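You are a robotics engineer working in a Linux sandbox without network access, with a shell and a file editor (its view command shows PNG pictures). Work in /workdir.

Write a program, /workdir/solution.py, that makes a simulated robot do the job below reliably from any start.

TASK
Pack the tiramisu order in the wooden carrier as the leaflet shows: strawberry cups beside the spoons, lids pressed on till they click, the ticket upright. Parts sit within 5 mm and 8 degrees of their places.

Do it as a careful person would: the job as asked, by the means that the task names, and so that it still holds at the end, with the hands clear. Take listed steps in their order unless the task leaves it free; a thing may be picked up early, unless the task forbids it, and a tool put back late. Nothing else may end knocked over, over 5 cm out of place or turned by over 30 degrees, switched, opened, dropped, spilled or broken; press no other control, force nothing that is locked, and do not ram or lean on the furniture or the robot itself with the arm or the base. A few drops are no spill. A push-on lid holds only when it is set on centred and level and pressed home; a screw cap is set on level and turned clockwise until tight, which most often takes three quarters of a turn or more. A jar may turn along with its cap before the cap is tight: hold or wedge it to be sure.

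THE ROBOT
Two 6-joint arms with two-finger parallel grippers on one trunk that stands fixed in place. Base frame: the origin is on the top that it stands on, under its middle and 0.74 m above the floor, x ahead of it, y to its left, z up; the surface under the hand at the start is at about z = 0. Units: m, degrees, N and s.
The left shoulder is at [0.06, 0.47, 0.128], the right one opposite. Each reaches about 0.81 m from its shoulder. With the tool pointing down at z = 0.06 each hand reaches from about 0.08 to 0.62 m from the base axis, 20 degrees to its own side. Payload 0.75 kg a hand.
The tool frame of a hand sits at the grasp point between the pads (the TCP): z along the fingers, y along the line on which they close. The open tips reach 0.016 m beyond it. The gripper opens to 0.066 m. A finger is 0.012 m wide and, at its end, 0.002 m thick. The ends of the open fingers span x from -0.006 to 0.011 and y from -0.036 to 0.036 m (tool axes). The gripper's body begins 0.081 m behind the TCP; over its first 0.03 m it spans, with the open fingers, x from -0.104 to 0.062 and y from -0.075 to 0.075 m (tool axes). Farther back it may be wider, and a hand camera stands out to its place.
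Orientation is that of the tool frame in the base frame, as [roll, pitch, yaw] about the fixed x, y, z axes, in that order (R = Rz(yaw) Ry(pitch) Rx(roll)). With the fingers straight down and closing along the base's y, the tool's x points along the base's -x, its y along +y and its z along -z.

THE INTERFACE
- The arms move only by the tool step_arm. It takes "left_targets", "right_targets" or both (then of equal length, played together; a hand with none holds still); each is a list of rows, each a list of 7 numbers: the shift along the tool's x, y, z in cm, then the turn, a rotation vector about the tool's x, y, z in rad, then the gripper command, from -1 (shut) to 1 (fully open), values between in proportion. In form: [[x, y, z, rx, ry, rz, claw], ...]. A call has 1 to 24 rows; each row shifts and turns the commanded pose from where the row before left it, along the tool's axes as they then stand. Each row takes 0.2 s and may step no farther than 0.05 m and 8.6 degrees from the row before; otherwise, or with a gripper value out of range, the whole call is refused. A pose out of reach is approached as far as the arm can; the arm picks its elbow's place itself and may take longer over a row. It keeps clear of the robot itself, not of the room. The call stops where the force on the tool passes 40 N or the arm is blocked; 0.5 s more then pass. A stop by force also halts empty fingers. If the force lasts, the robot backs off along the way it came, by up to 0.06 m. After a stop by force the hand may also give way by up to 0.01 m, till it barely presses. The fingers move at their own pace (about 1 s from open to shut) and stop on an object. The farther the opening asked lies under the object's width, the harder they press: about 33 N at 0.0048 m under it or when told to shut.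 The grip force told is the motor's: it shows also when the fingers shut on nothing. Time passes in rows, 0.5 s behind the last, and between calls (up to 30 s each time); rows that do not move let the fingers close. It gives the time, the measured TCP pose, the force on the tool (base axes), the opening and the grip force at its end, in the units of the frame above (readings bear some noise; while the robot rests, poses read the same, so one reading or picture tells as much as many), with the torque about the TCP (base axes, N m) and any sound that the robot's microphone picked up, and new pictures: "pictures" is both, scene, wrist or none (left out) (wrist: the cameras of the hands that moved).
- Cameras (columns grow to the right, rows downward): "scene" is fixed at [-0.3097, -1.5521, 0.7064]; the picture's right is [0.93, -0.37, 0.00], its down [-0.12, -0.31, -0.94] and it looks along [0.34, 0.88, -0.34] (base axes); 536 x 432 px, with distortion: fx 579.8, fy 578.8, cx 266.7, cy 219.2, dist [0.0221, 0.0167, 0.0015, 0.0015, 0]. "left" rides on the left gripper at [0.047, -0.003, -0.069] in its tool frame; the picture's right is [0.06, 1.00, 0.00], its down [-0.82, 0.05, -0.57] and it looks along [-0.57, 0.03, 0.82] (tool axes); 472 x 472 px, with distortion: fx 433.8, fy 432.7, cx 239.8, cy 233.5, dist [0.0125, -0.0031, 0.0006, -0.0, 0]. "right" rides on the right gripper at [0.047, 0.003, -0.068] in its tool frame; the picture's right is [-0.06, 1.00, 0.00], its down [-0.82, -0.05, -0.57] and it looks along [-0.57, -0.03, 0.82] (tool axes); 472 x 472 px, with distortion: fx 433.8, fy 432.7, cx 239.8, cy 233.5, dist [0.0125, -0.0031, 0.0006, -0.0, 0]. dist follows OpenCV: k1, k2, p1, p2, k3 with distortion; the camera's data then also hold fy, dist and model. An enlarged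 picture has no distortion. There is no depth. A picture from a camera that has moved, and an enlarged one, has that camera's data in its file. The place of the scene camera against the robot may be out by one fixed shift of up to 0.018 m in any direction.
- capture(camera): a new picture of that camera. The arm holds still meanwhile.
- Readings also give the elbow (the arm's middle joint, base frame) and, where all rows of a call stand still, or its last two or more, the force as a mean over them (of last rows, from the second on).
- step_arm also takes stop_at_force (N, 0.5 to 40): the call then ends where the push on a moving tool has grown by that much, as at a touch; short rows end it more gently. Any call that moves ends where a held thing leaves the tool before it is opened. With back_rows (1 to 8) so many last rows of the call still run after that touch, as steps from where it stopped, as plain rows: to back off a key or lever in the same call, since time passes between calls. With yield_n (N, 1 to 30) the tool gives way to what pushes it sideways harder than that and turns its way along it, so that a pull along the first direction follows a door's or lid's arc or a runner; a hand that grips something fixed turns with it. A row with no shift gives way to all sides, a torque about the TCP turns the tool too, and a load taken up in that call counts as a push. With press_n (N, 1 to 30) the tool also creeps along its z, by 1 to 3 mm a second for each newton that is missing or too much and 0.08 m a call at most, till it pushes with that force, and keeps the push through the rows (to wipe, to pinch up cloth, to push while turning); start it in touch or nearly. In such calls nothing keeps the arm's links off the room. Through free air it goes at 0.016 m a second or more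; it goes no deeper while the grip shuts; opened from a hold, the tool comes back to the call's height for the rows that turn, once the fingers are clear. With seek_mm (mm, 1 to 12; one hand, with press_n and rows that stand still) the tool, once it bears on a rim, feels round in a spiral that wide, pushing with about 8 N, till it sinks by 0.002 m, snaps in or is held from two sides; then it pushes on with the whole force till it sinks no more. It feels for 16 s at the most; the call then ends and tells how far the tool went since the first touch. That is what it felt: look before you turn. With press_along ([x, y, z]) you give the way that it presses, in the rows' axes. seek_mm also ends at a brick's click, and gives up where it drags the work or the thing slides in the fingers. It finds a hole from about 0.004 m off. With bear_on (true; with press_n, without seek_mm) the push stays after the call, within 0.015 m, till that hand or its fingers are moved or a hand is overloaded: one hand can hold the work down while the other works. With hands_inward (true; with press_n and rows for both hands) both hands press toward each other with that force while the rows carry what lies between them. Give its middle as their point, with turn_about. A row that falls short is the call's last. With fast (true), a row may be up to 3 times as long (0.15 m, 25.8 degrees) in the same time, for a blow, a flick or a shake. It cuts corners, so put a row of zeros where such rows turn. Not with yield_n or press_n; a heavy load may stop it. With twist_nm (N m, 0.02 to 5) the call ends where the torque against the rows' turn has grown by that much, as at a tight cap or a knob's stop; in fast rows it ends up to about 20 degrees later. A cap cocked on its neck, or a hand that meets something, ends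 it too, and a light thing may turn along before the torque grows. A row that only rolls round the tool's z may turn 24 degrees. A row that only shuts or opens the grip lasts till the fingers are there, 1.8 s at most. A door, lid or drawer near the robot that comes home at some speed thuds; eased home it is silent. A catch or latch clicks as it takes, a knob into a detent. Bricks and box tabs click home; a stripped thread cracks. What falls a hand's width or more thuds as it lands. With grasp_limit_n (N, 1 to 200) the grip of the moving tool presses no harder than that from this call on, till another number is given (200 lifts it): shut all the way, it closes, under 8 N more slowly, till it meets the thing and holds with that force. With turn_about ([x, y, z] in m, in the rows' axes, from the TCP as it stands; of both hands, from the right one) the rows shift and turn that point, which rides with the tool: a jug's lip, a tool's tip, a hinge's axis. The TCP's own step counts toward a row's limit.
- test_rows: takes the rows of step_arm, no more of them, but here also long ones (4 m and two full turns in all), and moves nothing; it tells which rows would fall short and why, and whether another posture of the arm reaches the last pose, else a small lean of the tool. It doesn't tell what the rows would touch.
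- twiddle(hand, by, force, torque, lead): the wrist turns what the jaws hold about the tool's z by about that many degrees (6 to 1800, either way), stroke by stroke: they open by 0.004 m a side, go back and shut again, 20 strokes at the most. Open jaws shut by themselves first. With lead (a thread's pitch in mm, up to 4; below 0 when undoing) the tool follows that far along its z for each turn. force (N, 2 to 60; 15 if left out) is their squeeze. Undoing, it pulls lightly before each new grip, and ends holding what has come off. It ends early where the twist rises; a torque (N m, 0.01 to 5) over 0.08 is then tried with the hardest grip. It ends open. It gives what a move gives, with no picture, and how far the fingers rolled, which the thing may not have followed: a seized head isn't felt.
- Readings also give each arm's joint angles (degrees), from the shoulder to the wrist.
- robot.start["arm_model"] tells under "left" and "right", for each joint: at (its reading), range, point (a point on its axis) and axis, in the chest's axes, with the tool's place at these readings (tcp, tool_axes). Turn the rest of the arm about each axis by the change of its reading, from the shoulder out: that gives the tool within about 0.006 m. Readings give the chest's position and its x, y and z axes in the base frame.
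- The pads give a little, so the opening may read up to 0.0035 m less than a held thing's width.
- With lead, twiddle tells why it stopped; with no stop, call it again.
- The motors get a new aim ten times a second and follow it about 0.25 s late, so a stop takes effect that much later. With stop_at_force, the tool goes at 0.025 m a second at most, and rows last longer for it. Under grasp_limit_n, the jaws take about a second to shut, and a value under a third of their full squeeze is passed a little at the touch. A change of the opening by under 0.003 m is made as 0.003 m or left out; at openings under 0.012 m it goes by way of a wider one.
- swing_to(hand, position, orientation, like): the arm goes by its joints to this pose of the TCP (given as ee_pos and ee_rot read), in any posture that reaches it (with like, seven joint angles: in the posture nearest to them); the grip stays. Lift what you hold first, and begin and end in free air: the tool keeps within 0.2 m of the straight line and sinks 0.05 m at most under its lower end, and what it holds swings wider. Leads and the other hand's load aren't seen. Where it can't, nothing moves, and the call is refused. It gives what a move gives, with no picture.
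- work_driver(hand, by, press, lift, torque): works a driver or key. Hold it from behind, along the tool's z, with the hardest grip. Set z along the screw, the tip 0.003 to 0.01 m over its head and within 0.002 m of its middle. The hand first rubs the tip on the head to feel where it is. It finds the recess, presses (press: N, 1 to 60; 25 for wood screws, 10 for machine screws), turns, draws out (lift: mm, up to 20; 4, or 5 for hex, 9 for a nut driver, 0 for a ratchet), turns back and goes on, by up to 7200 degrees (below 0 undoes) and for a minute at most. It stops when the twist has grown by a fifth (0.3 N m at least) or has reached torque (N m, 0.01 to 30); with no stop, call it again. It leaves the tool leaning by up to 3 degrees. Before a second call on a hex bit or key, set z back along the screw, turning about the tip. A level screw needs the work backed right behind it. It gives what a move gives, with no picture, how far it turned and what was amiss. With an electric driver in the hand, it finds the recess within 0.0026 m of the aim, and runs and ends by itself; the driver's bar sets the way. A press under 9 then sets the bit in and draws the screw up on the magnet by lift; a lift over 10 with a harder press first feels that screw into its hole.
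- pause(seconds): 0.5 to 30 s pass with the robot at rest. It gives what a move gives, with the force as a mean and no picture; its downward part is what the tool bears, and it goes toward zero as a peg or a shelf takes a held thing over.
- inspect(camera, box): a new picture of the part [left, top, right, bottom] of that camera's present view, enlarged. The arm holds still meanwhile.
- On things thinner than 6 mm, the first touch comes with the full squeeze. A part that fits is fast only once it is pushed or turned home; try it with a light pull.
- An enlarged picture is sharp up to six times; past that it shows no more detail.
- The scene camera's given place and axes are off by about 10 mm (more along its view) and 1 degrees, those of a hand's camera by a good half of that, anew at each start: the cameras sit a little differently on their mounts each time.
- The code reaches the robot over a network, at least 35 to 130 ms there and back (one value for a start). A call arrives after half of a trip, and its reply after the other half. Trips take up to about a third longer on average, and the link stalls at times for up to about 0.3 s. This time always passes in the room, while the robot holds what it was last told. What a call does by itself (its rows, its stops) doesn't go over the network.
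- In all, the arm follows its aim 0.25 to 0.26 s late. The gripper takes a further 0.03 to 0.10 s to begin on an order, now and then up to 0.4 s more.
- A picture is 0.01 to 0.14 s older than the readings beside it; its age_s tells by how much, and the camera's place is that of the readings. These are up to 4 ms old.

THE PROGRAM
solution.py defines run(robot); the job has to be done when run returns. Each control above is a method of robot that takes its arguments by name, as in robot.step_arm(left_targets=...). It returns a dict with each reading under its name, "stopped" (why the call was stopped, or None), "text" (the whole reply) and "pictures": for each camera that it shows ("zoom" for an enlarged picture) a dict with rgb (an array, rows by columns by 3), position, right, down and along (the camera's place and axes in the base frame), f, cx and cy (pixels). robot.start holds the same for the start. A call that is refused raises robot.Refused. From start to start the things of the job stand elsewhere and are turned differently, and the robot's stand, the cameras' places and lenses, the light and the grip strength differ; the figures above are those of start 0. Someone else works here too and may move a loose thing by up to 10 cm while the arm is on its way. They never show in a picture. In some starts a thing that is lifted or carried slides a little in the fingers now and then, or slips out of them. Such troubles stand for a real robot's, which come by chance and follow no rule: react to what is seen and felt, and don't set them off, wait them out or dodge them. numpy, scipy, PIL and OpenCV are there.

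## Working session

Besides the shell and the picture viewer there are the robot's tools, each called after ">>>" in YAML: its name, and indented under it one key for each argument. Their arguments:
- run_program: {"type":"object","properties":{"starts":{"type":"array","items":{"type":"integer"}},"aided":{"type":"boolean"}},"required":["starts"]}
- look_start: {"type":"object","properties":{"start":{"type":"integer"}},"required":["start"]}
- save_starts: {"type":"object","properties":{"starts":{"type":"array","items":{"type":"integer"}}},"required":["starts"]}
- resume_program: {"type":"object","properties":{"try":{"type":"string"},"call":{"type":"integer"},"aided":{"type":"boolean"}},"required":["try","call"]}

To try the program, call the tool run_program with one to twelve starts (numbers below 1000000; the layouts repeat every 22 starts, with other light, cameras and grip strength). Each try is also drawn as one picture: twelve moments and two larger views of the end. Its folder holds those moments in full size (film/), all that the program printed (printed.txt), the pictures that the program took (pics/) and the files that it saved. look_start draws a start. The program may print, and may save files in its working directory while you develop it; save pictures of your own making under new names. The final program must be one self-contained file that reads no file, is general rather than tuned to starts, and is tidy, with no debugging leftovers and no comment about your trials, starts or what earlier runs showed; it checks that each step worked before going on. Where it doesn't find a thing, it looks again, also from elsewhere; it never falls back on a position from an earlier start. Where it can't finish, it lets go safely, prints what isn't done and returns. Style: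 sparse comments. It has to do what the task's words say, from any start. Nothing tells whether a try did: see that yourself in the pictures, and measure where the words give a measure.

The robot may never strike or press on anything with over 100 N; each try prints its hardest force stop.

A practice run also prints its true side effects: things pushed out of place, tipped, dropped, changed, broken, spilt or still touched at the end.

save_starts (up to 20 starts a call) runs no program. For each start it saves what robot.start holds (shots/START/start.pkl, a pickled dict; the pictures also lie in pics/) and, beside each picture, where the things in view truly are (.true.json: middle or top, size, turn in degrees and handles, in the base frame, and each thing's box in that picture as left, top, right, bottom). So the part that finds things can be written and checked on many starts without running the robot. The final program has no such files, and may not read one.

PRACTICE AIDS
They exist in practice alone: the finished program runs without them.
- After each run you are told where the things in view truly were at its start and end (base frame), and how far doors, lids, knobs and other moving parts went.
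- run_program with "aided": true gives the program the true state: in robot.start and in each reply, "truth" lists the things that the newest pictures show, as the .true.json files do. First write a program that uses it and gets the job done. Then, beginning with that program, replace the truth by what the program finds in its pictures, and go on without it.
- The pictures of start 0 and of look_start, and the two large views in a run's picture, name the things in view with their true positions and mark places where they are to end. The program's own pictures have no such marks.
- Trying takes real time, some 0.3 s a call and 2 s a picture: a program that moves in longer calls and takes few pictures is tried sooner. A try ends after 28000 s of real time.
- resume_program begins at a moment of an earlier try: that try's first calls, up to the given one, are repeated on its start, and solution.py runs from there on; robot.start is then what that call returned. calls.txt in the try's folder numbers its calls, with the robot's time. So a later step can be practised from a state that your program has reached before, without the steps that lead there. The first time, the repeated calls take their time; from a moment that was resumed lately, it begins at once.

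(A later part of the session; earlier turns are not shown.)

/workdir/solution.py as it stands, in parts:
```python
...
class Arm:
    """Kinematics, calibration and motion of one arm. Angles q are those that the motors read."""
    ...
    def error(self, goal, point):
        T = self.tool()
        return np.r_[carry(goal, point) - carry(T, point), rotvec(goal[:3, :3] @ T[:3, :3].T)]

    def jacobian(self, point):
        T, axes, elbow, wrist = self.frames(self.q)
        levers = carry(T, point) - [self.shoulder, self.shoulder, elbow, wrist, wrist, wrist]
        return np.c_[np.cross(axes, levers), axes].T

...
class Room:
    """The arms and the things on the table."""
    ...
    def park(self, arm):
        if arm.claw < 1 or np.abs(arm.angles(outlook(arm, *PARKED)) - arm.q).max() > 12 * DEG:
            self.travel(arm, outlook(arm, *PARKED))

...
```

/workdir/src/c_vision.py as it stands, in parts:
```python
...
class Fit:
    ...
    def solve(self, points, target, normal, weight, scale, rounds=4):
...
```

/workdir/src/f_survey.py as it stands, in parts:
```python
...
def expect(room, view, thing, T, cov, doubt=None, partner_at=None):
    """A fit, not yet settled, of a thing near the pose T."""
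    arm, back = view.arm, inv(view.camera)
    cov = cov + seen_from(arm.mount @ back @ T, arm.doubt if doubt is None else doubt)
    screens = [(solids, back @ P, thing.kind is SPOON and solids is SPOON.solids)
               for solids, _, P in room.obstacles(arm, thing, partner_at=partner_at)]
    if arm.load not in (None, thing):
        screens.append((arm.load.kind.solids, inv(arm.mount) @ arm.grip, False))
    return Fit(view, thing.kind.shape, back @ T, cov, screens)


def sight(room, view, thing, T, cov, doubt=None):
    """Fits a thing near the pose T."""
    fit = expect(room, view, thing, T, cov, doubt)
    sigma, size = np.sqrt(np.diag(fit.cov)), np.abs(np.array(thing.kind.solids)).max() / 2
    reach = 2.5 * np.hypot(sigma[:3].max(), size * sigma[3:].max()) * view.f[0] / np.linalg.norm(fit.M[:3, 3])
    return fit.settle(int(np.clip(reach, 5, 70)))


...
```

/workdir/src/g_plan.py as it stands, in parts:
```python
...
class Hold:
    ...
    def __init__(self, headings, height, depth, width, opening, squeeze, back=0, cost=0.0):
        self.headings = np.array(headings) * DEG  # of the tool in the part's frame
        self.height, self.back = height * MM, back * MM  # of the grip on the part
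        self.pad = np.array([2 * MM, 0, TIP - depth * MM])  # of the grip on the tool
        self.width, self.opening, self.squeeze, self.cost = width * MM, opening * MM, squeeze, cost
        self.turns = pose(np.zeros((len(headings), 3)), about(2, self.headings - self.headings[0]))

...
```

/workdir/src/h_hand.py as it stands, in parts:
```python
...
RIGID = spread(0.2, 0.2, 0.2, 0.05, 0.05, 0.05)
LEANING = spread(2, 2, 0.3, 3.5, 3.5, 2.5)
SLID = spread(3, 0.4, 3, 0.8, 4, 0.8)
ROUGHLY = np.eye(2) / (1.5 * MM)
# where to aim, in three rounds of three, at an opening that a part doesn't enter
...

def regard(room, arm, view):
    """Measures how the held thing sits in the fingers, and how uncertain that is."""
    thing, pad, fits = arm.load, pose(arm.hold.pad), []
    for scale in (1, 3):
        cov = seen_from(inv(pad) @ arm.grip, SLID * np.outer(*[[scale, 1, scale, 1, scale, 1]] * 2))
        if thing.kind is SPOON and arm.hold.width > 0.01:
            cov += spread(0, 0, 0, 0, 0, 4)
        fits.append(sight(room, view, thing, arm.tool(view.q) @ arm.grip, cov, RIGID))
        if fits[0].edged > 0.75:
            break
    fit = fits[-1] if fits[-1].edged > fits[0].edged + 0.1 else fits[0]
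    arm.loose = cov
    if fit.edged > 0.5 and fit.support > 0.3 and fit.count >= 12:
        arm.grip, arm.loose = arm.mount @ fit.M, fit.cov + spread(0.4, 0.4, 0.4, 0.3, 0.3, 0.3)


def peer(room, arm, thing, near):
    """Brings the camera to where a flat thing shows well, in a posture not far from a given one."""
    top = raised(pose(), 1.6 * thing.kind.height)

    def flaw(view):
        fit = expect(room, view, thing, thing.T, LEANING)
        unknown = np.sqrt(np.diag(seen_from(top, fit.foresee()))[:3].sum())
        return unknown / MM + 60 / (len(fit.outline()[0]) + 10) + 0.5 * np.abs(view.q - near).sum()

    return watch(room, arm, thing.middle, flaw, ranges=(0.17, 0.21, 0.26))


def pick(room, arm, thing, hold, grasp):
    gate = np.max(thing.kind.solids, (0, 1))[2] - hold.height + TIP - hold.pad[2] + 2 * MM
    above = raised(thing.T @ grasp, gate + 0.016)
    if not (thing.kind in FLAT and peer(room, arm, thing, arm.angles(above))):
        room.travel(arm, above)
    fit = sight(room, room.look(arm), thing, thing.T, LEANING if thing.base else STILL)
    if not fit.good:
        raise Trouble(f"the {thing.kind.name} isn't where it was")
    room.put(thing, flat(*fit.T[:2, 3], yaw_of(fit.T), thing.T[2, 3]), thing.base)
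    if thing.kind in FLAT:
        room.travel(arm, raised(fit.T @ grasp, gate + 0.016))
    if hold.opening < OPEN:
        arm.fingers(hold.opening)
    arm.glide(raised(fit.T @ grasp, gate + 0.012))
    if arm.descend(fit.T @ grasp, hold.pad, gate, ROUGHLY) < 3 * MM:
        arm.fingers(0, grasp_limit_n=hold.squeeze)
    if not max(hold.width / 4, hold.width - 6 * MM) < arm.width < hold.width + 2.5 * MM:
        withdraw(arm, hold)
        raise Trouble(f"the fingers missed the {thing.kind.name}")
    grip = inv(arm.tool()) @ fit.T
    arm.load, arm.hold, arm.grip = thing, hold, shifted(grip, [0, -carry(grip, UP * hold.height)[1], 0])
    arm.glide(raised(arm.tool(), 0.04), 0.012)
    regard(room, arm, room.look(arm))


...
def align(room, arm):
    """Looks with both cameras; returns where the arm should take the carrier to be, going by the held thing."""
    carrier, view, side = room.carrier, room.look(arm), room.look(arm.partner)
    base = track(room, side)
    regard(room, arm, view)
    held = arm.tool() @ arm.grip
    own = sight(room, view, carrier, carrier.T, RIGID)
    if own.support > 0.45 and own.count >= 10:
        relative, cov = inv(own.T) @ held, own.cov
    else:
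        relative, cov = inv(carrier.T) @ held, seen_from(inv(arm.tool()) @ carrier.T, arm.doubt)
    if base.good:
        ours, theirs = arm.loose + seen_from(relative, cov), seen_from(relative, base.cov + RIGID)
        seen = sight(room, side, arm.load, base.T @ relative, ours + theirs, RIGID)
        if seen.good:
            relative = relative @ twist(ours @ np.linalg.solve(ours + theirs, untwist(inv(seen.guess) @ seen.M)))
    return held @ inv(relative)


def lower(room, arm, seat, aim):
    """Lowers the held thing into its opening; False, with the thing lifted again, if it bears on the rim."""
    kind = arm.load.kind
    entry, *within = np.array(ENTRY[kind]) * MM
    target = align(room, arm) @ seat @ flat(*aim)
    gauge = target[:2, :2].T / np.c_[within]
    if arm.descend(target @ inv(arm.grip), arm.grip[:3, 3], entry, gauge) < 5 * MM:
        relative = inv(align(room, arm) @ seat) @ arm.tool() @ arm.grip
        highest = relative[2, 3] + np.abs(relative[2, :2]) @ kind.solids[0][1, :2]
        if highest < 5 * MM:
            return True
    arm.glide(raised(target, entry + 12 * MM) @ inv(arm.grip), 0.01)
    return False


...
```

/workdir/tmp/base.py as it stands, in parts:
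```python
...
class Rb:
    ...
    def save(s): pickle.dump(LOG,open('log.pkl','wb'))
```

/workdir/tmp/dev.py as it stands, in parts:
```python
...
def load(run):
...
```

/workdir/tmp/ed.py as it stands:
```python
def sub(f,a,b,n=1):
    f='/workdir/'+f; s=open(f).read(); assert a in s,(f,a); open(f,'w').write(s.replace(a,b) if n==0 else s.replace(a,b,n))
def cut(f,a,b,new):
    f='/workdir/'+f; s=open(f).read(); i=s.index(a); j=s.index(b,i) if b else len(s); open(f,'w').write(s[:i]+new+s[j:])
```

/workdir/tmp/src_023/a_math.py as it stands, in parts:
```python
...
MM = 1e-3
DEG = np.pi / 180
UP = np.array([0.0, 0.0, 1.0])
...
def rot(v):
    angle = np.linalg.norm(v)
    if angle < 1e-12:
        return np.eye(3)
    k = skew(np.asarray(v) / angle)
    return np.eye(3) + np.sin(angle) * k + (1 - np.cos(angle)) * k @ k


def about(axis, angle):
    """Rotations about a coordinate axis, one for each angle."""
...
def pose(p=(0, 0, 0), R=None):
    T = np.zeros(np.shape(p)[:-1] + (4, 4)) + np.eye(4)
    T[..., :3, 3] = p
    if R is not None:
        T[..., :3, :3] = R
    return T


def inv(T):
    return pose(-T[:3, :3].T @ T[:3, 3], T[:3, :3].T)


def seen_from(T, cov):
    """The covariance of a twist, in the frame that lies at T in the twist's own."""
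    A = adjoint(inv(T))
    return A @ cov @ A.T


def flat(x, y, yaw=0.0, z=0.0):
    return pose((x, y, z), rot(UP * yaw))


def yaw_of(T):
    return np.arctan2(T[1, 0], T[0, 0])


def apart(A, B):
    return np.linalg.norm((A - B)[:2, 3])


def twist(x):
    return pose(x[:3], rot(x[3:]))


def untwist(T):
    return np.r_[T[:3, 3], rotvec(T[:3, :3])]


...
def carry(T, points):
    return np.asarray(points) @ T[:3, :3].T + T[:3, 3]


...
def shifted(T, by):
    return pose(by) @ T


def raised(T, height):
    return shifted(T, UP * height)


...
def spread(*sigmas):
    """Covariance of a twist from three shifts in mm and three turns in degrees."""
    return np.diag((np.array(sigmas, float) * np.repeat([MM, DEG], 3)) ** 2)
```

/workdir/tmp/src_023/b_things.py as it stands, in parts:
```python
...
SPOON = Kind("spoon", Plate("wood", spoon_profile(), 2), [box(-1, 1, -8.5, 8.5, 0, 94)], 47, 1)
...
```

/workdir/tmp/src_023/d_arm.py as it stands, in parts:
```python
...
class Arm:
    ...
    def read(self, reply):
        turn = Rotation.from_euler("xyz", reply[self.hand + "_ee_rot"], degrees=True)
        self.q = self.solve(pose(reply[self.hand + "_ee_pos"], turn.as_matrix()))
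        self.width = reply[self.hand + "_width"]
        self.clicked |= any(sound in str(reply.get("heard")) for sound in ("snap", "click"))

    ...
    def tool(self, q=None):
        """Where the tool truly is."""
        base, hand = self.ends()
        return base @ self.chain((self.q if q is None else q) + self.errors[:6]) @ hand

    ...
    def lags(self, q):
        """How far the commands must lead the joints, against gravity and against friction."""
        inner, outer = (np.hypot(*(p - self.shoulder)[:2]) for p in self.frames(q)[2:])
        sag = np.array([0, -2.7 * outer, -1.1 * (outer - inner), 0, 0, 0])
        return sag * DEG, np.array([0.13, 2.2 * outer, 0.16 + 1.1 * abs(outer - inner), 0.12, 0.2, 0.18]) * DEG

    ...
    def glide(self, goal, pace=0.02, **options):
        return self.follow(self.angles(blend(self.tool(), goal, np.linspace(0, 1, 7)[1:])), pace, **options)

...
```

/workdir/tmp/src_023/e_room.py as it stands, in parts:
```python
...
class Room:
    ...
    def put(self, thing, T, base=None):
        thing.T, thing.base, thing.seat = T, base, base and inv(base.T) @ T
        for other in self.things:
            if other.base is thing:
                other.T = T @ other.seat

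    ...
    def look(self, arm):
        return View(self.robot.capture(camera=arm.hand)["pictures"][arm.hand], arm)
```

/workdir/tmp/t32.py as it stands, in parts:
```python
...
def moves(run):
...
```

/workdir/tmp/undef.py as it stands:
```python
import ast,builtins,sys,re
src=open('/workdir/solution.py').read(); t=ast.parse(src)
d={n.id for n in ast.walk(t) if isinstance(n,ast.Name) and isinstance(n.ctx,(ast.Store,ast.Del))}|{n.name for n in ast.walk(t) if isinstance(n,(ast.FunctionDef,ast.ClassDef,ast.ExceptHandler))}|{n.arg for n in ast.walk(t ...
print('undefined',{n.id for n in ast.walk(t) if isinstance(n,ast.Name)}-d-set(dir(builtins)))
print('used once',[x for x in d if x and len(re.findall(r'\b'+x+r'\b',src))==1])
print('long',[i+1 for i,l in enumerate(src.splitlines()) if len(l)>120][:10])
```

View /workdir/tmp/m.png

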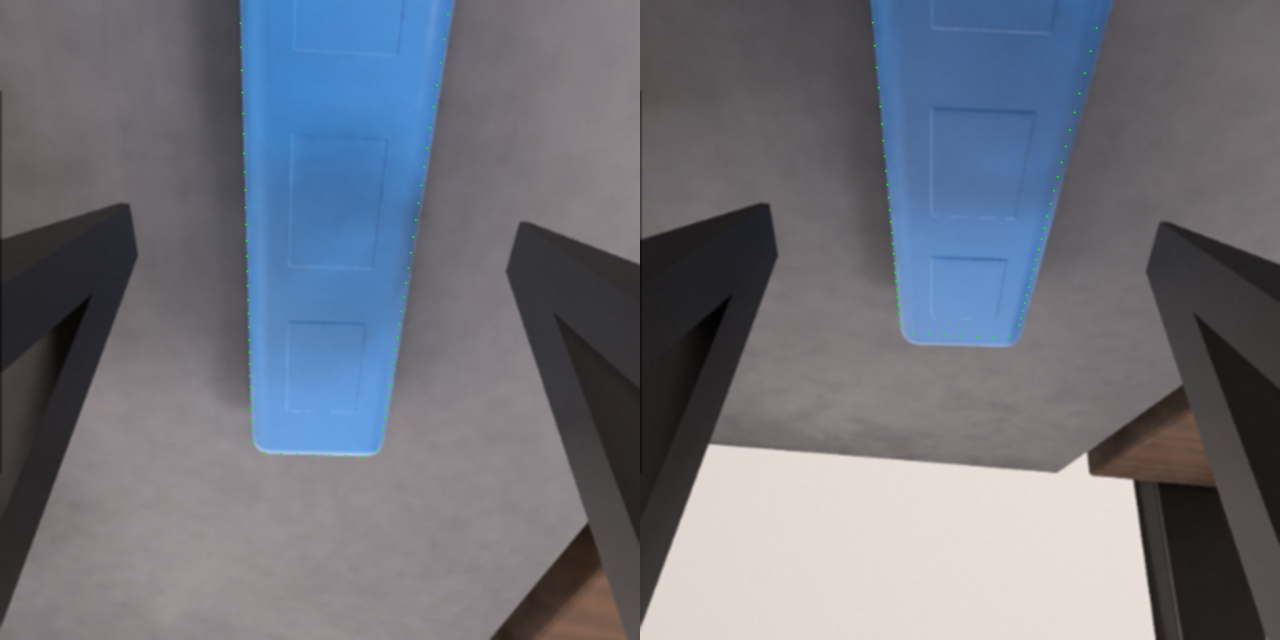

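```bash
cd /workdir; python3 - <<'E'
exec(open('/workdir/tmp/ed.py').read())
sub('src/f_survey.py','''    cov = cov + seen_from(arm.mount @ back @ T, arm.doubt if doubt is None else doubt)
''','''    if doubt is None:  # an arm reckons best near the carrier, on which it is calibrated
        doubt = arm.doubt * (1 if room.carrier.T is None else 1 + (apart(T, room.carrier.T) / 0.3) ** 2)
    cov = cov + seen_from(arm.mount @ back @ T, doubt)
''')
sub('src/g_plan.py','''        self.turns = pose(''','''        self.thin = width < 3  # the hand's own camera then sees the part edge on
        self.turns = pose(''')
cut('src/h_hand.py','def regard(','def peer(','''def squared(grip, hold):
    """A part's pose in the tool's frame, once the pads have centred it and turned a thin one into their plane."""
    if hold.thin:
        normal = grip[:3, :3] @ about(2, hold.headings[0])[:, 1]
        grip = pose(hold.pad, rot(np.cross(normal, [0, np.sign(normal[1]), 0]))) @ pose(-hold.pad) @ grip
    return shifted(grip, [0, -carry(grip, UP * hold.height)[1], 0])


def slack(arm, scale):
    """How far the held thing may have slid in the fingers, as a covariance."""
    out_of_plane = 0.25 if arm.hold.thin else 0.8
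    cov = spread(3 * scale, out_of_plane / 2, 3 * scale, out_of_plane, 4 * scale, out_of_plane)
    spin = 4 * (arm.load.kind is SPOON and not arm.hold.thin)
    return seen_from(pose(-arm.hold.pad) @ arm.grip, cov) + spread(0, 0, 0, 0, 0, spin)


def regard(room, arm, view):
    """Measures how the held thing sits in the fingers, and how uncertain that is."""
    arm.loose, least = slack(arm, 1), 0.5
    if arm.hold.thin:
        arm.grip = squared(arm.grip, arm.hold)
        return
    T = arm.tool(view.q) @ arm.grip
    for cov in arm.loose, slack(arm, 3):
        fit = sight(room, view, arm.load, T, cov, RIGID)
        if fit.edged > least and fit.support > 0.3 and fit.count >= 12:
            arm.grip, arm.loose = arm.mount @ fit.M, fit.cov + spread(0.4, 0.4, 0.4, 0.3, 0.3, 0.3)
            least = fit.edged + 0.1
        if fit.edged > 0.75:
            break


''')
sub('src/h_hand.py','''SLID = spread(3, 0.4, 3, 0.8, 4, 0.8)
''','')
sub('src/h_hand.py','''    grip = inv(arm.tool()) @ fit.T
    arm.load, arm.hold, arm.grip = thing, hold, shifted(grip, [0, -carry(grip, UP * hold.height)[1], 0])
''','''    arm.load, arm.hold, arm.grip = thing, hold, squared(inv(arm.tool()) @ fit.T, hold)
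    room.put(thing, footing(arm.tool() @ arm.grip, thing.T[2, 3]), thing.base)
''')
sub('src/h_hand.py','''    room.put(thing, flat(*fit.T[:2, 3], yaw_of(fit.T), thing.T[2, 3]), thing.base)
''','''    room.put(thing, footing(fit.T, thing.T[2, 3]), thing.base)
''')
sub('src/h_hand.py','''def peer(''','''def footing(T, z):
    """The upright pose, on the level z, of a part that may lean in a slot."""
    return flat(*carry(T, UP * 14 * MM)[:2], yaw_of(T), z)


def peer(''')
cut('src/h_hand.py','''    if base.good:
        ours, theirs''','def lower(','''    theirs = seen_from(relative, base.cov + RIGID)
    for loose in [arm.loose] * base.good + [slack(arm, 3)] * (base.good and arm.hold.thin):
        ours = loose + seen_from(relative, cov)
        seen = sight(room, side, arm.load, base.T @ relative, ours + theirs, RIGID)
        if seen.good:
            surprise = np.linalg.solve(ours + theirs, untwist(inv(seen.guess) @ seen.M))
            relative, arm.grip = relative @ twist(ours @ surprise), arm.grip @ twist(loose @ surprise)
            break
    return arm.tool() @ arm.grip @ inv(relative)


''')
sub('src/h_hand.py','''    arm.glide(raised(arm.tool(), 0.04), 0.012)
    regard(room, arm, room.look(arm))
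''','''    arm.glide(raised(arm.tool(), 0.04), 0.012)
    regard(room, arm, room.look(arm))
''')
E
grep -n "def align" -A26 src/h_hand.py
```

```text
136:def align(room, arm):
137-    """Looks with both cameras; returns where the arm should take the carrier to be, going by the held thing."""
138-    carrier, view, side = room.carrier, room.look(arm), room.look(arm.partner)
139-    base = track(room, side)
140-    regard(room, arm, view)
141-    held = arm.tool() @ arm.grip
142-    own = sight(room, view, carrier, carrier.T, RIGID)
143-    if own.support > 0.45 and own.count >= 10:
144-        relative, cov = inv(own.T) @ held, own.cov
145-    else:
146-        relative, cov = inv(carrier.T) @ held, seen_from(inv(arm.tool()) @ carrier.T, arm.doubt)
147-    theirs = seen_from(relative, base.cov + RIGID)
148-    for loose in [arm.loose] * base.good + [slack(arm, 3)] * (base.good and arm.hold.thin):
149-        ours = loose + seen_from(relative, cov)
150-        seen = sight(room, side, arm.load, base.T @ relative, ours + theirs, RIGID)
151-        if seen.good:
152-            surprise = np.linalg.solve(ours + theirs, untwist(inv(seen.guess) @ seen.M))
153-            relative, arm.grip = relative @ twist(ours @ surprise), arm.grip @ twist(loose @ surprise)
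154-            break
155-    return arm.tool() @ arm.grip @ inv(relative)
156-
157-
158-def lower(room, arm, seat, aim):
159-    """Lowers the held thing into its opening; False, with the thing lifted again, if it bears on the rim."""
160-    kind = arm.load.kind
161-    entry, *within = np.array(ENTRY[kind]) * MM
162-    target = align(room, arm) @ seat @ flat(*aim)
```

```bash
cd /workdir; python3 - <<'E'
exec(open('/workdir/tmp/ed.py').read())
sub('src/h_hand.py','''    for loose in [arm.loose] * base.good + [slack(arm, 3)] * (base.good and arm.hold.thin):
''','''    allowances = [arm.loose, slack(arm, 3)] if arm.hold.thin else [arm.loose]
    for loose in allowances if base.good else ():
''')
E
cat > tmp/t35.py <<'E'
exec(open('/workdir/tmp/fv.py').read().split("if __name__")[0])
A=pickle.load(open('tmp/moves.pkl','rb'))
np.set_printoptions(precision=0,suppress=True)
for run,i in (('024_start12',801),('024_start12',640),('023_start17',900),('023_start17',1030),('024_start19',680),('023_start18',580),('024_start11',740),('023_start13',660)):
    x=[x for x in A['runs/'+run] if x['i']>=i][0]; print(run,i,x['hand'],list((x['q']/DEG).round().astype(int).tolist()))
E
python3 tmp/t35.py; cat build.py
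```

```text
024_start12 801 left [-49, -40, 40, -1, 92, 50]
024_start12 640 left [-68, -41, 43, 14, 82, -61]
023_start17 900 left [-59, -35, 39, -21, 58, 43]
023_start17 1030 left [-38, -27, 30, -39, 66, -113]
024_start19 680 left [-66, -48, 52, 1, 85, -38]
023_start18 580 left [-56, -31, 29, -25, 62, 38]
024_start11 740 left [-48, -46, 50, 0, 84, 43]
023_start13 660 left [-53, -43, 47, -10, 62, 22]
import sys,glob
parts=sorted(glob.glob('/workdir/src/*.py'))+sys.argv[1:]
open('/workdir/solution.py','w').write('\n'.join(open(p).read().rstrip('\n')+'\n' for p in parts).replace('\n\n\n\n','\n\n\n'))
```

```bash
cd /workdir; cat > tmp/servo.py <<'E'

P={}
_lags=Arm.lags
def lags(s,q):
    a,b=_lags(s,q); return a,b*P.get('fs',1)
Arm.lags=lags
_paced=Arm.paced
def paced(s,path,pace):
    r=_paced(s,path,pace)
    if len(path)==2 and len(r)<P.get('rows',1): r=np.linspace(path[0],path[1],P['rows']+1)[1:]
    return r
Arm.paced=paced
_follow=Arm.follow
def follow(s,path,pace=0.04,**k):
    d=np.array(path[-1])-s.q; s.ways=np.where(np.abs(d)>0.05*DEG,np.sign(d),getattr(s,'ways',np.zeros(6)))
    return _follow(s,path,pace,**k)
Arm.follow=follow
def correct(self, error, point):
    weights = 1 / np.r_[0.3 * MM, 0.3 * MM, P.get('wz',0.6) * MM, [P.get('wr',0.3) * DEG] * 3]
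    J = self.jacobian(point) * weights[:, None]
    give=np.full(6,1.5*DEG)
    for _ in range(3 if 'rev' in P else 1):
        change = np.linalg.solve(J.T @ J + np.diag(give**-2.), J.T @ (error * weights))
        if 'rev' in P: give=np.where(change*self.ways<0,np.array(P['rev'])*DEG,give)
    r=self.follow([self.q + change], 0.02); TR.append(self.error(GOAL[0],point)); return r
Arm.correct=correct
TR=[]; GOAL=[None]
VARIANTS=eval(open('/workdir/tmp/variants.txt').read()) if 0 else VARS
def run(robot):
    np.set_printoptions(suppress=True,precision=1,linewidth=200)
    room=Room(robot); a=room.left; room.park(room.right); rng=np.random.default_rng(int(abs(a.q[0])*1e4)); res=[]
    a.follow(np.linspace(a.q,np.array([-50,-55,50,0,85,40])*DEG,5))
    for n,q in enumerate([[-49,-40,40,-1,92,50],[-68,-41,43,14,82,-61],[-59,-35,39,-21,58,43],[-56,-31,29,-25,62,38],[-48,-46,50,0,84,43],[-60,-58,75,0,73,30]]):
        T=a.tool(np.array(q)*DEG); T=raised(T,0.115-T[2,3]); tip=T[:3,3]-UP*0.078; point=carry(inv(T),tip)
        a.glide(raised(T,0.04))
        for rep in range(REPS):
            for v,p in enumerate(VARIANTS):
                P.clear(); a.glide(shifted(T,np.r_[rng.normal(size=2)*4*MM,0.045]))
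                a.glide(shifted(T,np.r_[rng.normal(size=2)*1.5*MM,0.016])); P.update(p)
                TR.clear(); GOAL[0]=raised(T,-0.006); yaw=rng.choice([0,np.pi/2])+a.q[0]
                gauge=about(2,yaw)[:2,:2].T/np.c_[[0.6*MM,1.5*MM]]
                (globals()[p['f']] if 'f' in p else Arm.descend)(a,GOAL[0],point,0.006,gauge)
                tr=np.array(TR); h=-tr[:,2]-0.006; i=np.argmax(h<0) if (h<0).any() else len(h)-1
                w=np.clip(h[i-1]/(h[i-1]-h[i]),0,1) if i else 1; e=tr[i-1]*(1-w)+tr[i]*w
                res.append((n,v,abs(about(2,yaw)[:2,0]@e[:2])*1e3,np.hypot(*e[:2])*1e3,np.abs(e[3:]).max()/DEG,i+1,yaw!=a.q[0]))
    np.save('res.npy',np.array(res,float))
E
cat > tmp/vars.py <<'E'
REPS=3
VARS=[{},dict(wr=1.0,wz=1.2),dict(rows=3),dict(wr=1.0,wz=1.2,rows=3),dict(fs=np.array([1,.9,.6,.6,.7,.6])),dict(wr=.8,wz=1.5,rev=[.3,.06,.1,.5,.3,.5]),dict(wr=.8,wz=1.5,rev=[.3,.06,.1,.5,.3,.5],rows=3)]
E
cat > tmp/sres.py <<'E'
import numpy as np,glob,sys
r=np.vstack([np.load(f) for f in glob.glob('/workdir/runs/'+sys.argv[1]+'/res.npy')])
for v in range(int(r[:,1].max())+1):
    x=r[r[:,1]==v]; print(v,'n',len(x),'narrow rms %.2f  >1: %.0f%%  lat rms %.2f  turn %.2f calls %.1f'%(np.sqrt((x[:,2]**2).mean()),100*(x[:,2]>1).mean(),np.sqrt((x[:,3]**2).mean()),np.median(x[:,4]),x[:,5].mean()),'| by posture',' '.join('%.1f'%np.sqrt((x[x[:,0]==n,2]**2).mean()) for n in range(int(r[:,0].max())+1)))
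E
python3 build.py tmp/vars.py tmp/servo.py; python3 -c "
import ast;ast.parse(open('/workdir/solution.py').read())"
```

```text
(no output)
```

>>> run_program:
  starts: [12,19]
  aided: true

```text
start 12: the program ran to its end; ended at 2202 s after 1730 calls; force stops 0; side effects: none; picture: runs/025_start12/film.png
truly, at the start (base frame, m): wooden dessert carrier middle [0.308, 0.069, 0.02], turned -98.0 degrees; ice pack middle [0.393, 0.576, 0.012], turned 10.0 degrees; card pot holder middle [0.291, 0.362, 0.029], turned -95.0 degrees; coffee tiramisu cup middle [0.11, -0.005, 0.03], turned 3.0 degrees; strawberry tiramisu cup middle [0.236, -0.111, 0.03], turned -73.0 degrees; coffee tiramisu cup middle [0.476, -0.049, 0.03], turned -150.0 degrees; strawberry tiramisu cup middle [0.273, -0.267, 0.03], turned 6.0 degrees; wooden dessert spoon middle [0.503, 0.465, 0.053], turned -90.0 degrees; wooden dessert spoon middle [0.503, 0.425, 0.053], turned -90.0 degrees; wooden dessert spoon middle [0.497, 0.385, 0.053], turned -90.0 degrees; wooden dessert spoon middle [0.503, 0.345, 0.053], turned -90.0 degrees; order ticket middle [0.502, 0.265, 0.049], turned -90.0 degrees; domed lid middle [0.198, -0.424, 0.008], turned -161.0 degrees; domed lid middle [0.407, -0.374, 0.008], turned -81.0 degrees; domed lid middle [0.435, -0.183, 0.008], turned -82.0 degrees; domed lid middle [0.499, -0.292, 0.008], turned -82.0 degrees
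truly, at the end (base frame, m): wooden dessert carrier middle [0.308, 0.069, 0.02], turned -98.0 degrees; ice pack middle [0.393, 0.576, 0.012], turned 10.0 degrees; card pot holder middle [0.291, 0.362, 0.029], turned -95.0 degrees; coffee tiramisu cup middle [0.11, -0.005, 0.03], turned 3.0 degrees; strawberry tiramisu cup middle [0.236, -0.111, 0.03], turned -73.0 degrees; coffee tiramisu cup middle [0.476, -0.049, 0.03], turned -150.0 degrees; strawberry tiramisu cup middle [0.273, -0.267, 0.03], turned 6.0 degrees; wooden dessert spoon middle [0.503, 0.465, 0.053], turned -90.0 degrees; wooden dessert spoon middle [0.503, 0.425, 0.053], turned -90.0 degrees; wooden dessert spoon middle [0.497, 0.385, 0.053], turned -90.0 degrees; wooden dessert spoon middle [0.503, 0.345, 0.053], turned -90.0 degrees; order ticket middle [0.502, 0.265, 0.049], turned -90.0 degrees; domed lid middle [0.198, -0.424, 0.008], turned -161.0 degrees; domed lid middle [0.407, -0.374, 0.008], turned -81.0 degrees; domed lid middle [0.435, -0.183, 0.008], turned -82.0 degrees; domed lid middle [0.499, -0.292, 0.008], turned -82.0 degrees

start 19: the program ran to its end; ended at 1925 s after 1543 calls; force stops 0; side effects: none; picture: runs/025_start19/film.png
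truly, at the start (base frame, m): wooden dessert carrier middle [0.335, 0.094, 0.02], turned -117.0 degrees; ice pack middle [0.293, 0.548, 0.012], turned -177.0 degrees; card pot holder middle [0.259, 0.366, 0.029], turned 170.0 degrees; coffee tiramisu cup middle [0.149, -0.147, 0.03], turned -90.0 degrees; strawberry tiramisu cup middle [0.204, -0.294, 0.03], turned -164.0 degrees; coffee tiramisu cup middle [0.264, -0.107, 0.03], turned -36.0 degrees; strawberry tiramisu cup middle [0.295, -0.215, 0.03], turned 21.0 degrees; wooden dessert spoon middle [0.502, 0.465, 0.053], turned -90.0 degrees; wooden dessert spoon middle [0.502, 0.425, 0.053], turned -90.0 degrees; wooden dessert spoon middle [0.497, 0.385, 0.053], turned -90.0 degrees; wooden dessert spoon middle [0.502, 0.345, 0.053], turned -90.0 degrees; order ticket middle [0.501, 0.265, 0.049], turned -90.0 degrees; domed lid middle [0.198, -0.433, 0.008], turned -91.0 degrees; domed lid middle [0.422, -0.415, 0.008], turned 5.0 degrees; domed lid middle [0.474, -0.147, 0.008], turned 50.0 degrees; domed lid middle [0.567, -0.292, 0.008], turned -51.0 degrees
truly, at the end (base frame, m): wooden dessert carrier middle [0.335, 0.094, 0.02], turned -117.0 degrees; ice pack middle [0.293, 0.548, 0.012], turned -177.0 degrees; card pot holder middle [0.259, 0.366, 0.029], turned 170.0 degrees; coffee tiramisu cup middle [0.149, -0.147, 0.03], turned -90.0 degrees; strawberry tiramisu cup middle [0.204, -0.294, 0.03], turned -164.0 degrees; coffee tiramisu cup middle [0.264, -0.107, 0.03], turned -36.0 degrees; strawberry tiramisu cup middle [0.295, -0.215, 0.03], turned 21.0 degrees; wooden dessert spoon middle [0.502, 0.465, 0.053], turned -90.0 degrees; wooden dessert spoon middle [0.502, 0.425, 0.053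], turned -90.0 degrees; wooden dessert spoon middle [0.497, 0.385, 0.053], turned -90.0 degrees; wooden dessert spoon middle [0.502, 0.345, 0.053], turned -90.0 degrees; order ticket middle [0.501, 0.265, 0.049], turned -90.0 degrees; domed lid middle [0.198, -0.433, 0.008], turned -91.0 degrees; domed lid middle [0.422, -0.415, 0.008], turned 5.0 degrees; domed lid middle [0.474, -0.147, 0.008], turned 50.0 degrees; domed lid middle [0.567, -0.292, 0.008], turned -51.0 degrees
```

```bash
cd /workdir; python3 tmp/sres.py '025_*'
```

```text
0 n 36 narrow rms 0.66  >1: 6%  lat rms 0.85  turn 0.18 calls 6.2 | by posture 0.4 1.0 1.0 0.5 0.2 0.5
1 n 36 narrow rms 0.57  >1: 8%  lat rms 1.04  turn 0.52 calls 6.0 | by posture 0.5 0.7 0.4 0.7 0.4 0.6
2 n 36 narrow rms 1.03  >1: 17%  lat rms 1.24  turn 0.23 calls 6.6 | by posture 1.4 0.5 0.6 1.8 0.7 0.6
3 n 36 narrow rms 0.71  >1: 17%  lat rms 1.18  turn 0.52 calls 6.0 | by posture 0.8 0.9 0.9 0.7 0.5 0.4
4 n 36 narrow rms 0.47  >1: 3%  lat rms 0.69  turn 0.17 calls 5.7 | by posture 0.4 0.7 0.4 0.5 0.4 0.3
5 n 36 narrow rms 0.60  >1: 8%  lat rms 0.83  turn 0.41 calls 11.6 | by posture 0.5 0.5 0.7 0.9 0.5 0.3
6 n 36 narrow rms 0.83  >1: 17%  lat rms 0.98  turn 0.52 calls 15.4 | by posture 0.8 0.4 1.1 1.1 0.8 0.5
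```

```bash
cd /workdir; cat > tmp/vars.py <<'E'
REPS=4
VARS=[{},dict(fs=np.array([1,.9,.6,.6,.7,.6])),dict(fs=np.array([.7,.9,.35,.3,.4,.3])),dict(fs=np.array([.7,.75,.6,.6,.7,.6])),dict(fs=np.array([1,.9,.6,.6,.7,.6]),wr=.5,wz=1.0)]
E
python3 build.py tmp/vars.py tmp/servo.py
```

```text
(no output)
```

>>> run_program:
  starts: [17,18]
  aided: true

```text
start 17: the program ran to its end; ended at 1636 s after 1359 calls; force stops 0; side effects: none; picture: runs/026_start17/film.png
truly, at the start (base frame, m): wooden dessert carrier middle [0.411, -0.024, 0.02], turned -94.0 degrees; ice pack middle [0.256, 0.42, 0.012], turned 89.0 degrees; card pot holder middle [0.227, 0.228, 0.029], turned -176.0 degrees; coffee tiramisu cup middle [0.224, -0.178, 0.03], turned 129.0 degrees; strawberry tiramisu cup middle [0.242, -0.302, 0.03], turned 100.0 degrees; coffee tiramisu cup middle [0.362, -0.227, 0.03], turned 48.0 degrees; strawberry tiramisu cup middle [0.338, -0.334, 0.03], turned 41.0 degrees; wooden dessert spoon middle [0.503, 0.365, 0.053], turned -90.0 degrees; wooden dessert spoon middle [0.503, 0.325, 0.053], turned -90.0 degrees; wooden dessert spoon middle [0.497, 0.285, 0.053], turned -90.0 degrees; wooden dessert spoon middle [0.503, 0.245, 0.053], turned -90.0 degrees; order ticket middle [0.502, 0.165, 0.049], turned -90.0 degrees; domed lid middle [0.155, -0.271, 0.008], turned -99.0 degrees; domed lid middle [0.209, -0.432, 0.008], turned -71.0 degrees; domed lid middle [0.449, -0.216, 0.008], turned -107.0 degrees; domed lid middle [0.434, -0.369, 0.008], turned -124.0 degrees
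truly, at the end (base frame, m): wooden dessert carrier middle [0.411, -0.024, 0.02], turned -94.0 degrees; ice pack middle [0.256, 0.42, 0.012], turned 89.0 degrees; card pot holder middle [0.227, 0.228, 0.029], turned -176.0 degrees; coffee tiramisu cup middle [0.224, -0.178, 0.03], turned 129.0 degrees; strawberry tiramisu cup middle [0.242, -0.302, 0.03], turned 100.0 degrees; coffee tiramisu cup middle [0.362, -0.227, 0.03], turned 48.0 degrees; strawberry tiramisu cup middle [0.338, -0.334, 0.03], turned 41.0 degrees; wooden dessert spoon middle [0.503, 0.365, 0.053], turned -90.0 degrees; wooden dessert spoon middle [0.503, 0.325, 0.053], turned -90.0 degrees; wooden dessert spoon middle [0.497, 0.285, 0.053], turned -90.0 degrees; wooden dessert spoon middle [0.503, 0.245, 0.053], turned -90.0 degrees; order ticket middle [0.502, 0.165, 0.049], turned -90.0 degrees; domed lid middle [0.155, -0.271, 0.008], turned -99.0 degrees; domed lid middle [0.209, -0.432, 0.008], turned -71.0 degrees; domed lid middle [0.449, -0.216, 0.008], turned -107.0 degrees; domed lid middle [0.434, -0.369, 0.008], turned -124.0 degrees

start 18: the program ran to its end; ended at 1406 s after 1227 calls; force stops 0; side effects: none; picture: runs/026_start18/film.png
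truly, at the start (base frame, m): wooden dessert carrier middle [0.313, -0.028, 0.02], turned -88.0 degrees; ice pack middle [0.299, 0.442, 0.012], turned -137.0 degrees; card pot holder middle [0.152, 0.224, 0.029], turned -21.0 degrees; coffee tiramisu cup middle [0.243, -0.256, 0.03], turned 180.0 degrees; strawberry tiramisu cup middle [0.093, -0.324, 0.03], turned 66.0 degrees; coffee tiramisu cup middle [0.356, -0.21, 0.03], turned 179.0 degrees; strawberry tiramisu cup middle [0.34, -0.283, 0.03], turned 15.0 degrees; wooden dessert spoon middle [0.503, 0.365, 0.053], turned -90.0 degrees; wooden dessert spoon middle [0.503, 0.325, 0.053], turned -90.0 degrees; wooden dessert spoon middle [0.497, 0.285, 0.053], turned -90.0 degrees; wooden dessert spoon middle [0.503, 0.245, 0.053], turned -90.0 degrees; order ticket middle [0.502, 0.165, 0.049], turned -90.0 degrees; domed lid middle [0.236, -0.452, 0.008], turned -157.0 degrees; domed lid middle [0.435, -0.506, 0.008], turned 39.0 degrees; domed lid middle [0.458, -0.249, 0.008], turned -89.0 degrees; domed lid middle [0.411, -0.378, 0.008], turned 59.0 degrees
truly, at the end (base frame, m): wooden dessert carrier middle [0.313, -0.028, 0.02], turned -88.0 degrees; ice pack middle [0.299, 0.442, 0.012], turned -137.0 degrees; card pot holder middle [0.152, 0.224, 0.029], turned -21.0 degrees; coffee tiramisu cup middle [0.243, -0.256, 0.03], turned 180.0 degrees; strawberry tiramisu cup middle [0.093, -0.324, 0.03], turned 66.0 degrees; coffee tiramisu cup middle [0.356, -0.21, 0.03], turned 179.0 degrees; strawberry tiramisu cup middle [0.34, -0.283, 0.03], turned 15.0 degrees; wooden dessert spoon middle [0.503, 0.365, 0.053], turned -90.0 degrees; wooden dessert spoon middle [0.503, 0.325, 0.053], turned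 -90.0 degrees; wooden dessert spoon middle [0.497, 0.285, 0.053], turned -90.0 degrees; wooden dessert spoon middle [0.503, 0.245, 0.053], turned -90.0 degrees; order ticket middle [0.502, 0.165, 0.049], turned -90.0 degrees; domed lid middle [0.236, -0.452, 0.008], turned -157.0 degrees; domed lid middle [0.435, -0.506, 0.008], turned 39.0 degrees; domed lid middle [0.458, -0.249, 0.008], turned -89.0 degrees; domed lid middle [0.411, -0.378, 0.008], turned 59.0 degrees
```

```bash
cd /workdir; python3 tmp/sres.py '026_*'
```

```text
0 n 48 narrow rms 0.64  >1: 8%  lat rms 0.94  turn 0.19 calls 5.5 | by posture 0.6 0.9 0.9 0.6 0.4 0.3
1 n 48 narrow rms 0.54  >1: 8%  lat rms 0.81  turn 0.18 calls 6.4 | by posture 0.4 0.4 0.6 0.7 0.5 0.5
2 n 48 narrow rms 0.63  >1: 10%  lat rms 0.97  turn 0.20 calls 6.0 | by posture 0.5 0.4 0.5 0.8 0.6 0.8
3 n 48 narrow rms 0.63  >1: 10%  lat rms 0.91  turn 0.19 calls 7.0 | by posture 0.5 0.5 0.6 0.9 0.6 0.7
4 n 48 narrow rms 0.59  >1: 4%  lat rms 0.87  turn 0.27 calls 6.8 | by posture 0.8 0.5 0.4 0.5 0.6 0.7
```

```bash
cd /workdir; python3 - <<'E'
exec(open('/workdir/tmp/ed.py').read())
sub('src/d_arm.py',"np.array([0.13, 2.2 * outer, 0.16 + 1.1 * abs(outer - inner), 0.12, 0.2, 0.18]) * DEG","np.array([0.13, 2 * outer, 0.1 + 0.7 * abs(outer - inner), 0.07, 0.14, 0.11]) * DEG")
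E
export OMP_NUM_THREADS=1; python3 build.py; python3 tmp/undef.py; python3 build.py tmp/logger.py; timeout 570 python3 tmp/dry.py 11 17 2>&1 | cut -c1-220
```

```text
undefined set()
used once []
long []
11 (30s, 1981 rows, C 306,89,-88) l+0 l+0 r+24 r+8 l+16 l+32 r+24 r+8 r+40 r-24 l+24 l+16 l+8 l+0 l+0 |  
17 (33s, 1905 rows, C 404,-13,-94) l+16 l+24 r+8 r+0 r+32 r+16 r+8 r+0 r+24 r-24 l+40e r+0 l+48e l+48e l+40e l-48 |  
```

```bash
cd /workdir && python3 build.py tmp/logger.py && python3 tmp/undef.py && wc -l solution.py src/*.py && ls runs | tail -20
```

```text
undefined set()
used once ['__getattr__']
long [1814, 1818, 1832, 1836, 1837, 1839, 1848, 1858, 1863, 1867]
  1888 solution.py
   140 src/a_math.py
   187 src/b_shapes.py
    49 src/b_things.py
   229 src/c_vision.py
   227 src/d_arm.py
   229 src/e_room.py
   238 src/f_survey.py
    81 src/g_plan.py
   230 src/h_hand.py
   185 src/i_job.py
  3683 total
021_start8
022_start2
023_start10
023_start13
023_start16
023_start17
023_start18
023_start24
024_start10
024_start11
024_start12
024_start14
024_start15
024_start19
024_start20
024_start9
025_start12
025_start19
026_start17
026_start18
```

```bash
cd /workdir && cat src/i_job.py
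```

```text
# ---------------------------------------------------------------- the job

TRIES = 5


def overview(room, thing, shift=(0, 0, 0), steep=0.9):
    """A picture of a thing's place, or of one so far from it; None if no camera gets to see that."""
    point, skip = thing.middle + shift, [thing, thing.base] + [t for t in room.things if t.base is thing]

    def flaw(view):
        eye = view.camera[:3, 3]
        hidden = any(hides(solids, carry(inv(T), eye), carry(inv(T), [point]))
                     for solids, _, T in room.obstacles(view.arm, *skip))
        shown = coverage(view, thing.kind, shifted(thing.T, shift))
        return 2 * abs(unit(eye - point)[2] - steep) + 3 * (hidden - shown)

    for arm in sorted(room.arms, key=lambda arm: np.linalg.norm(arm.shoulder - point)):
        room.park(arm.partner)
        if watch(room, arm, point, flaw):
            return room.look(arm)
    return None


def search(room, thing):
    """Makes sure where a thing on the table and its neighbours stand, looking further afield if need be."""
    views = []
    if thing.T is not None:
        middle = thing.middle
        for x, y in (0, 0), (-0.08, 0), (0, 0.08), (0, -0.08), (0.08, 0):
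            view = overview(room, thing, (x, y, 0))
            views += [view] if view else []
            if view and locate(room, thing, views):
                for other in room.standing(thing):
                    if other.kind in ORDER and not other.base and np.linalg.norm(other.middle - middle) < 0.2:
                        locate(room, other, views)
                return True
    for outlooks, arm in itertools.product((OUTLOOKS, OTHER_OUTLOOKS), room.arms):
        views += scan(room, arm, outlooks)
        if locate(room, thing, views, anywhere=True):
            return True
    return False


def require(room, thing):
    if not search(room, thing):
        raise Lost(f"the {thing.kind.name} isn't found")


def measure(room, view, things):
    """Measures where things sit in the carrier; returns those that are seen on their seats."""
    base, seen = track(room, view), []
    for thing in things if base.good else ():
        cov = LEANING if thing.kind in FLAT else spread(2.5, 2.5, 0.5, 0.3, 0.3, 1)
        fit = sight(room, view, thing, base.T @ thing.seat, cov, RIGID)
        middle = pose(UP * thing.kind.height)
        off = untwist(inv(fit.guess @ middle) @ fit.M @ middle)
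        if fit.good and np.linalg.norm(off[:3]) < 5 * MM and np.linalg.norm(off[3:]) < 8 * DEG:
            room.put(thing, room.carrier.T @ inv(base.T) @ fit.T, room.carrier)
            seen.append(thing)
    return seen


def check(room, thing, *views):
    """Looks whether a thing sits where it was put, and where the cups stand now."""
    T, things = thing.T, [thing]
    if thing.kind.round:
        things += [cup for cup in room.all_of(STRAWBERRY, COFFEE) if cup.base and cup is not thing]
    later = (overview(room, thing, steep=steep) for steep in (0.9, 0.65, 0.4))
    thing.seen_home = any(view and thing in measure(room, view, things) for view in itertools.chain(views, later))
    if not thing.seen_home:
        room.put(thing, flat(*T[:2, 3], yaw_of(T)))
        if search(room, thing):
            raise Trouble(f"the {thing.kind.name} has left its seat")
        room.put(thing, T, room.carrier)


def bring(room, thing, seat):
    """Carries a thing to a seat, presses it on if it is a lid, and checks it."""
    if thing.kind is LID:
        cup = min(room.all_of(STRAWBERRY, COFFEE), key=lambda cup: apart(cup.seat, seat))
        seat = flat(*cup.seat[:2, 3], 0, seat[2, 3])
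    _, arm, hold, grasp = plan(room, thing, thing.T, room.carrier.T @ seat)
    if not arm:
        raise Trouble(f"the {thing.kind.name} can't be brought to its place")
    room.park(arm.partner)
    try:
        pick(room, arm, thing, hold, grasp)
        arm.clicked = False
        place(room, arm, seat)
    except Trouble:
        arm.failures.append(arm.q)
        raise
    if thing.kind is LID and not press_on(arm, thing):
        raise Trouble("a lid didn't click")
    check(room, thing, *[room.look(arm.partner)] if thing.kind in FLAT else [])


def stops(room, thing, seat):
    """The seats on a thing's way: one of its kind that is still free comes first if no arm spans the whole way."""
    home = room.carrier.T
    taken = [other.seat for other in room.all_of(thing.kind) if other.base is room.carrier]
    if not plan(room, thing, thing.T, home @ seat)[1]:
        for via in seats(thing.kind)[::-1]:
            if (all(apart(via, other) > 0.01 for other in taken) and plan(room, thing, thing.T, home @ via)[1]
                    and plan(room, thing, home @ via, home @ seat)[1]):
                return via, seat
    return [seat]


def recover(room, seat, trouble):
    """Empties the hands after a trouble, and notes where a thing that slipped is likely to be."""
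    for arm in room.arms:
        if arm.load and not isinstance(trouble, Slipped):
            try:
                put_back(room, arm)
            except Slipped:
                pass
        if arm.load:
            thing, T, home = arm.load, arm.tool() @ arm.grip, room.carrier.T @ seat
            withdraw(arm, arm.hold)
            if apart(T, home) < 0.01:
                room.put(thing, home, room.carrier)
            elif apart(T, thing.T) > 0.01:
                room.put(thing, flat(*T[:2, 3], yaw_of(T)))


def pack(room, kind, seat):
    """Fills a seat with the handiest thing of its kind, trying anew after a trouble."""
    carrier = room.carrier
    if kind in FLAT and room.rack.T is None:
        require(room, room.rack)
    for arm in room.arms:
        arm.failures.clear()
    things = [thing for thing in room.all_of(kind) if thing.base is not carrier]
    thing = min(things, key=lambda t: np.inf if t.T is None else plan(room, t, t.T, carrier.T @ seat)[0])
    for attempt in range(1, TRIES + 1):
        try:
            if attempt > 1:
                require(room, carrier)
            if thing.base is carrier:
                check(room, thing)
                if kind is not LID and apart(thing.seat, seat) < 0.01:
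                    return
            elif attempt > 1 or not thing.base:
                require(room, thing.base or thing)
            for stop in stops(room, thing, seat):
                bring(room, thing, stop)
            return
        except Trouble as trouble:
            if attempt == TRIES or isinstance(trouble, Lost):
                raise
            recover(room, seat, trouble)


def let_go(room, arm):
    """Empties a hand: the thing goes back where it came from, or else down where it is."""
    try:
        put_back(room, arm)
    except Trouble:
        if arm.load:
            T = arm.tool() @ arm.grip
            set_down(arm, raised(T, -T[2, 3]), 0.005)


def run(robot):
    room = Room(robot)
    steps = [(kind, seat) for kind in dict.fromkeys(ORDER) for seat in seats(kind)]
    try:
        survey(room)
        while steps:
            pack(room, *steps[0])
            del steps[0]
    except Trouble as trouble:
        print(f"Stopped, as {trouble}. Not packed: {', '.join(kind.name for kind, _ in steps)}.")
    for thing in room.things:
        if thing.base is room.carrier and not thing.seen_home:
            print(f"Not confirmed: that the {thing.kind.name} sits in its place.")
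    for arm in room.arms:
        try:
            if arm.load:
                let_go(room, arm)
            room.park(arm)
        except Trouble as trouble:
            print(f"The {arm.hand} arm isn't parked, as {trouble}.")
```

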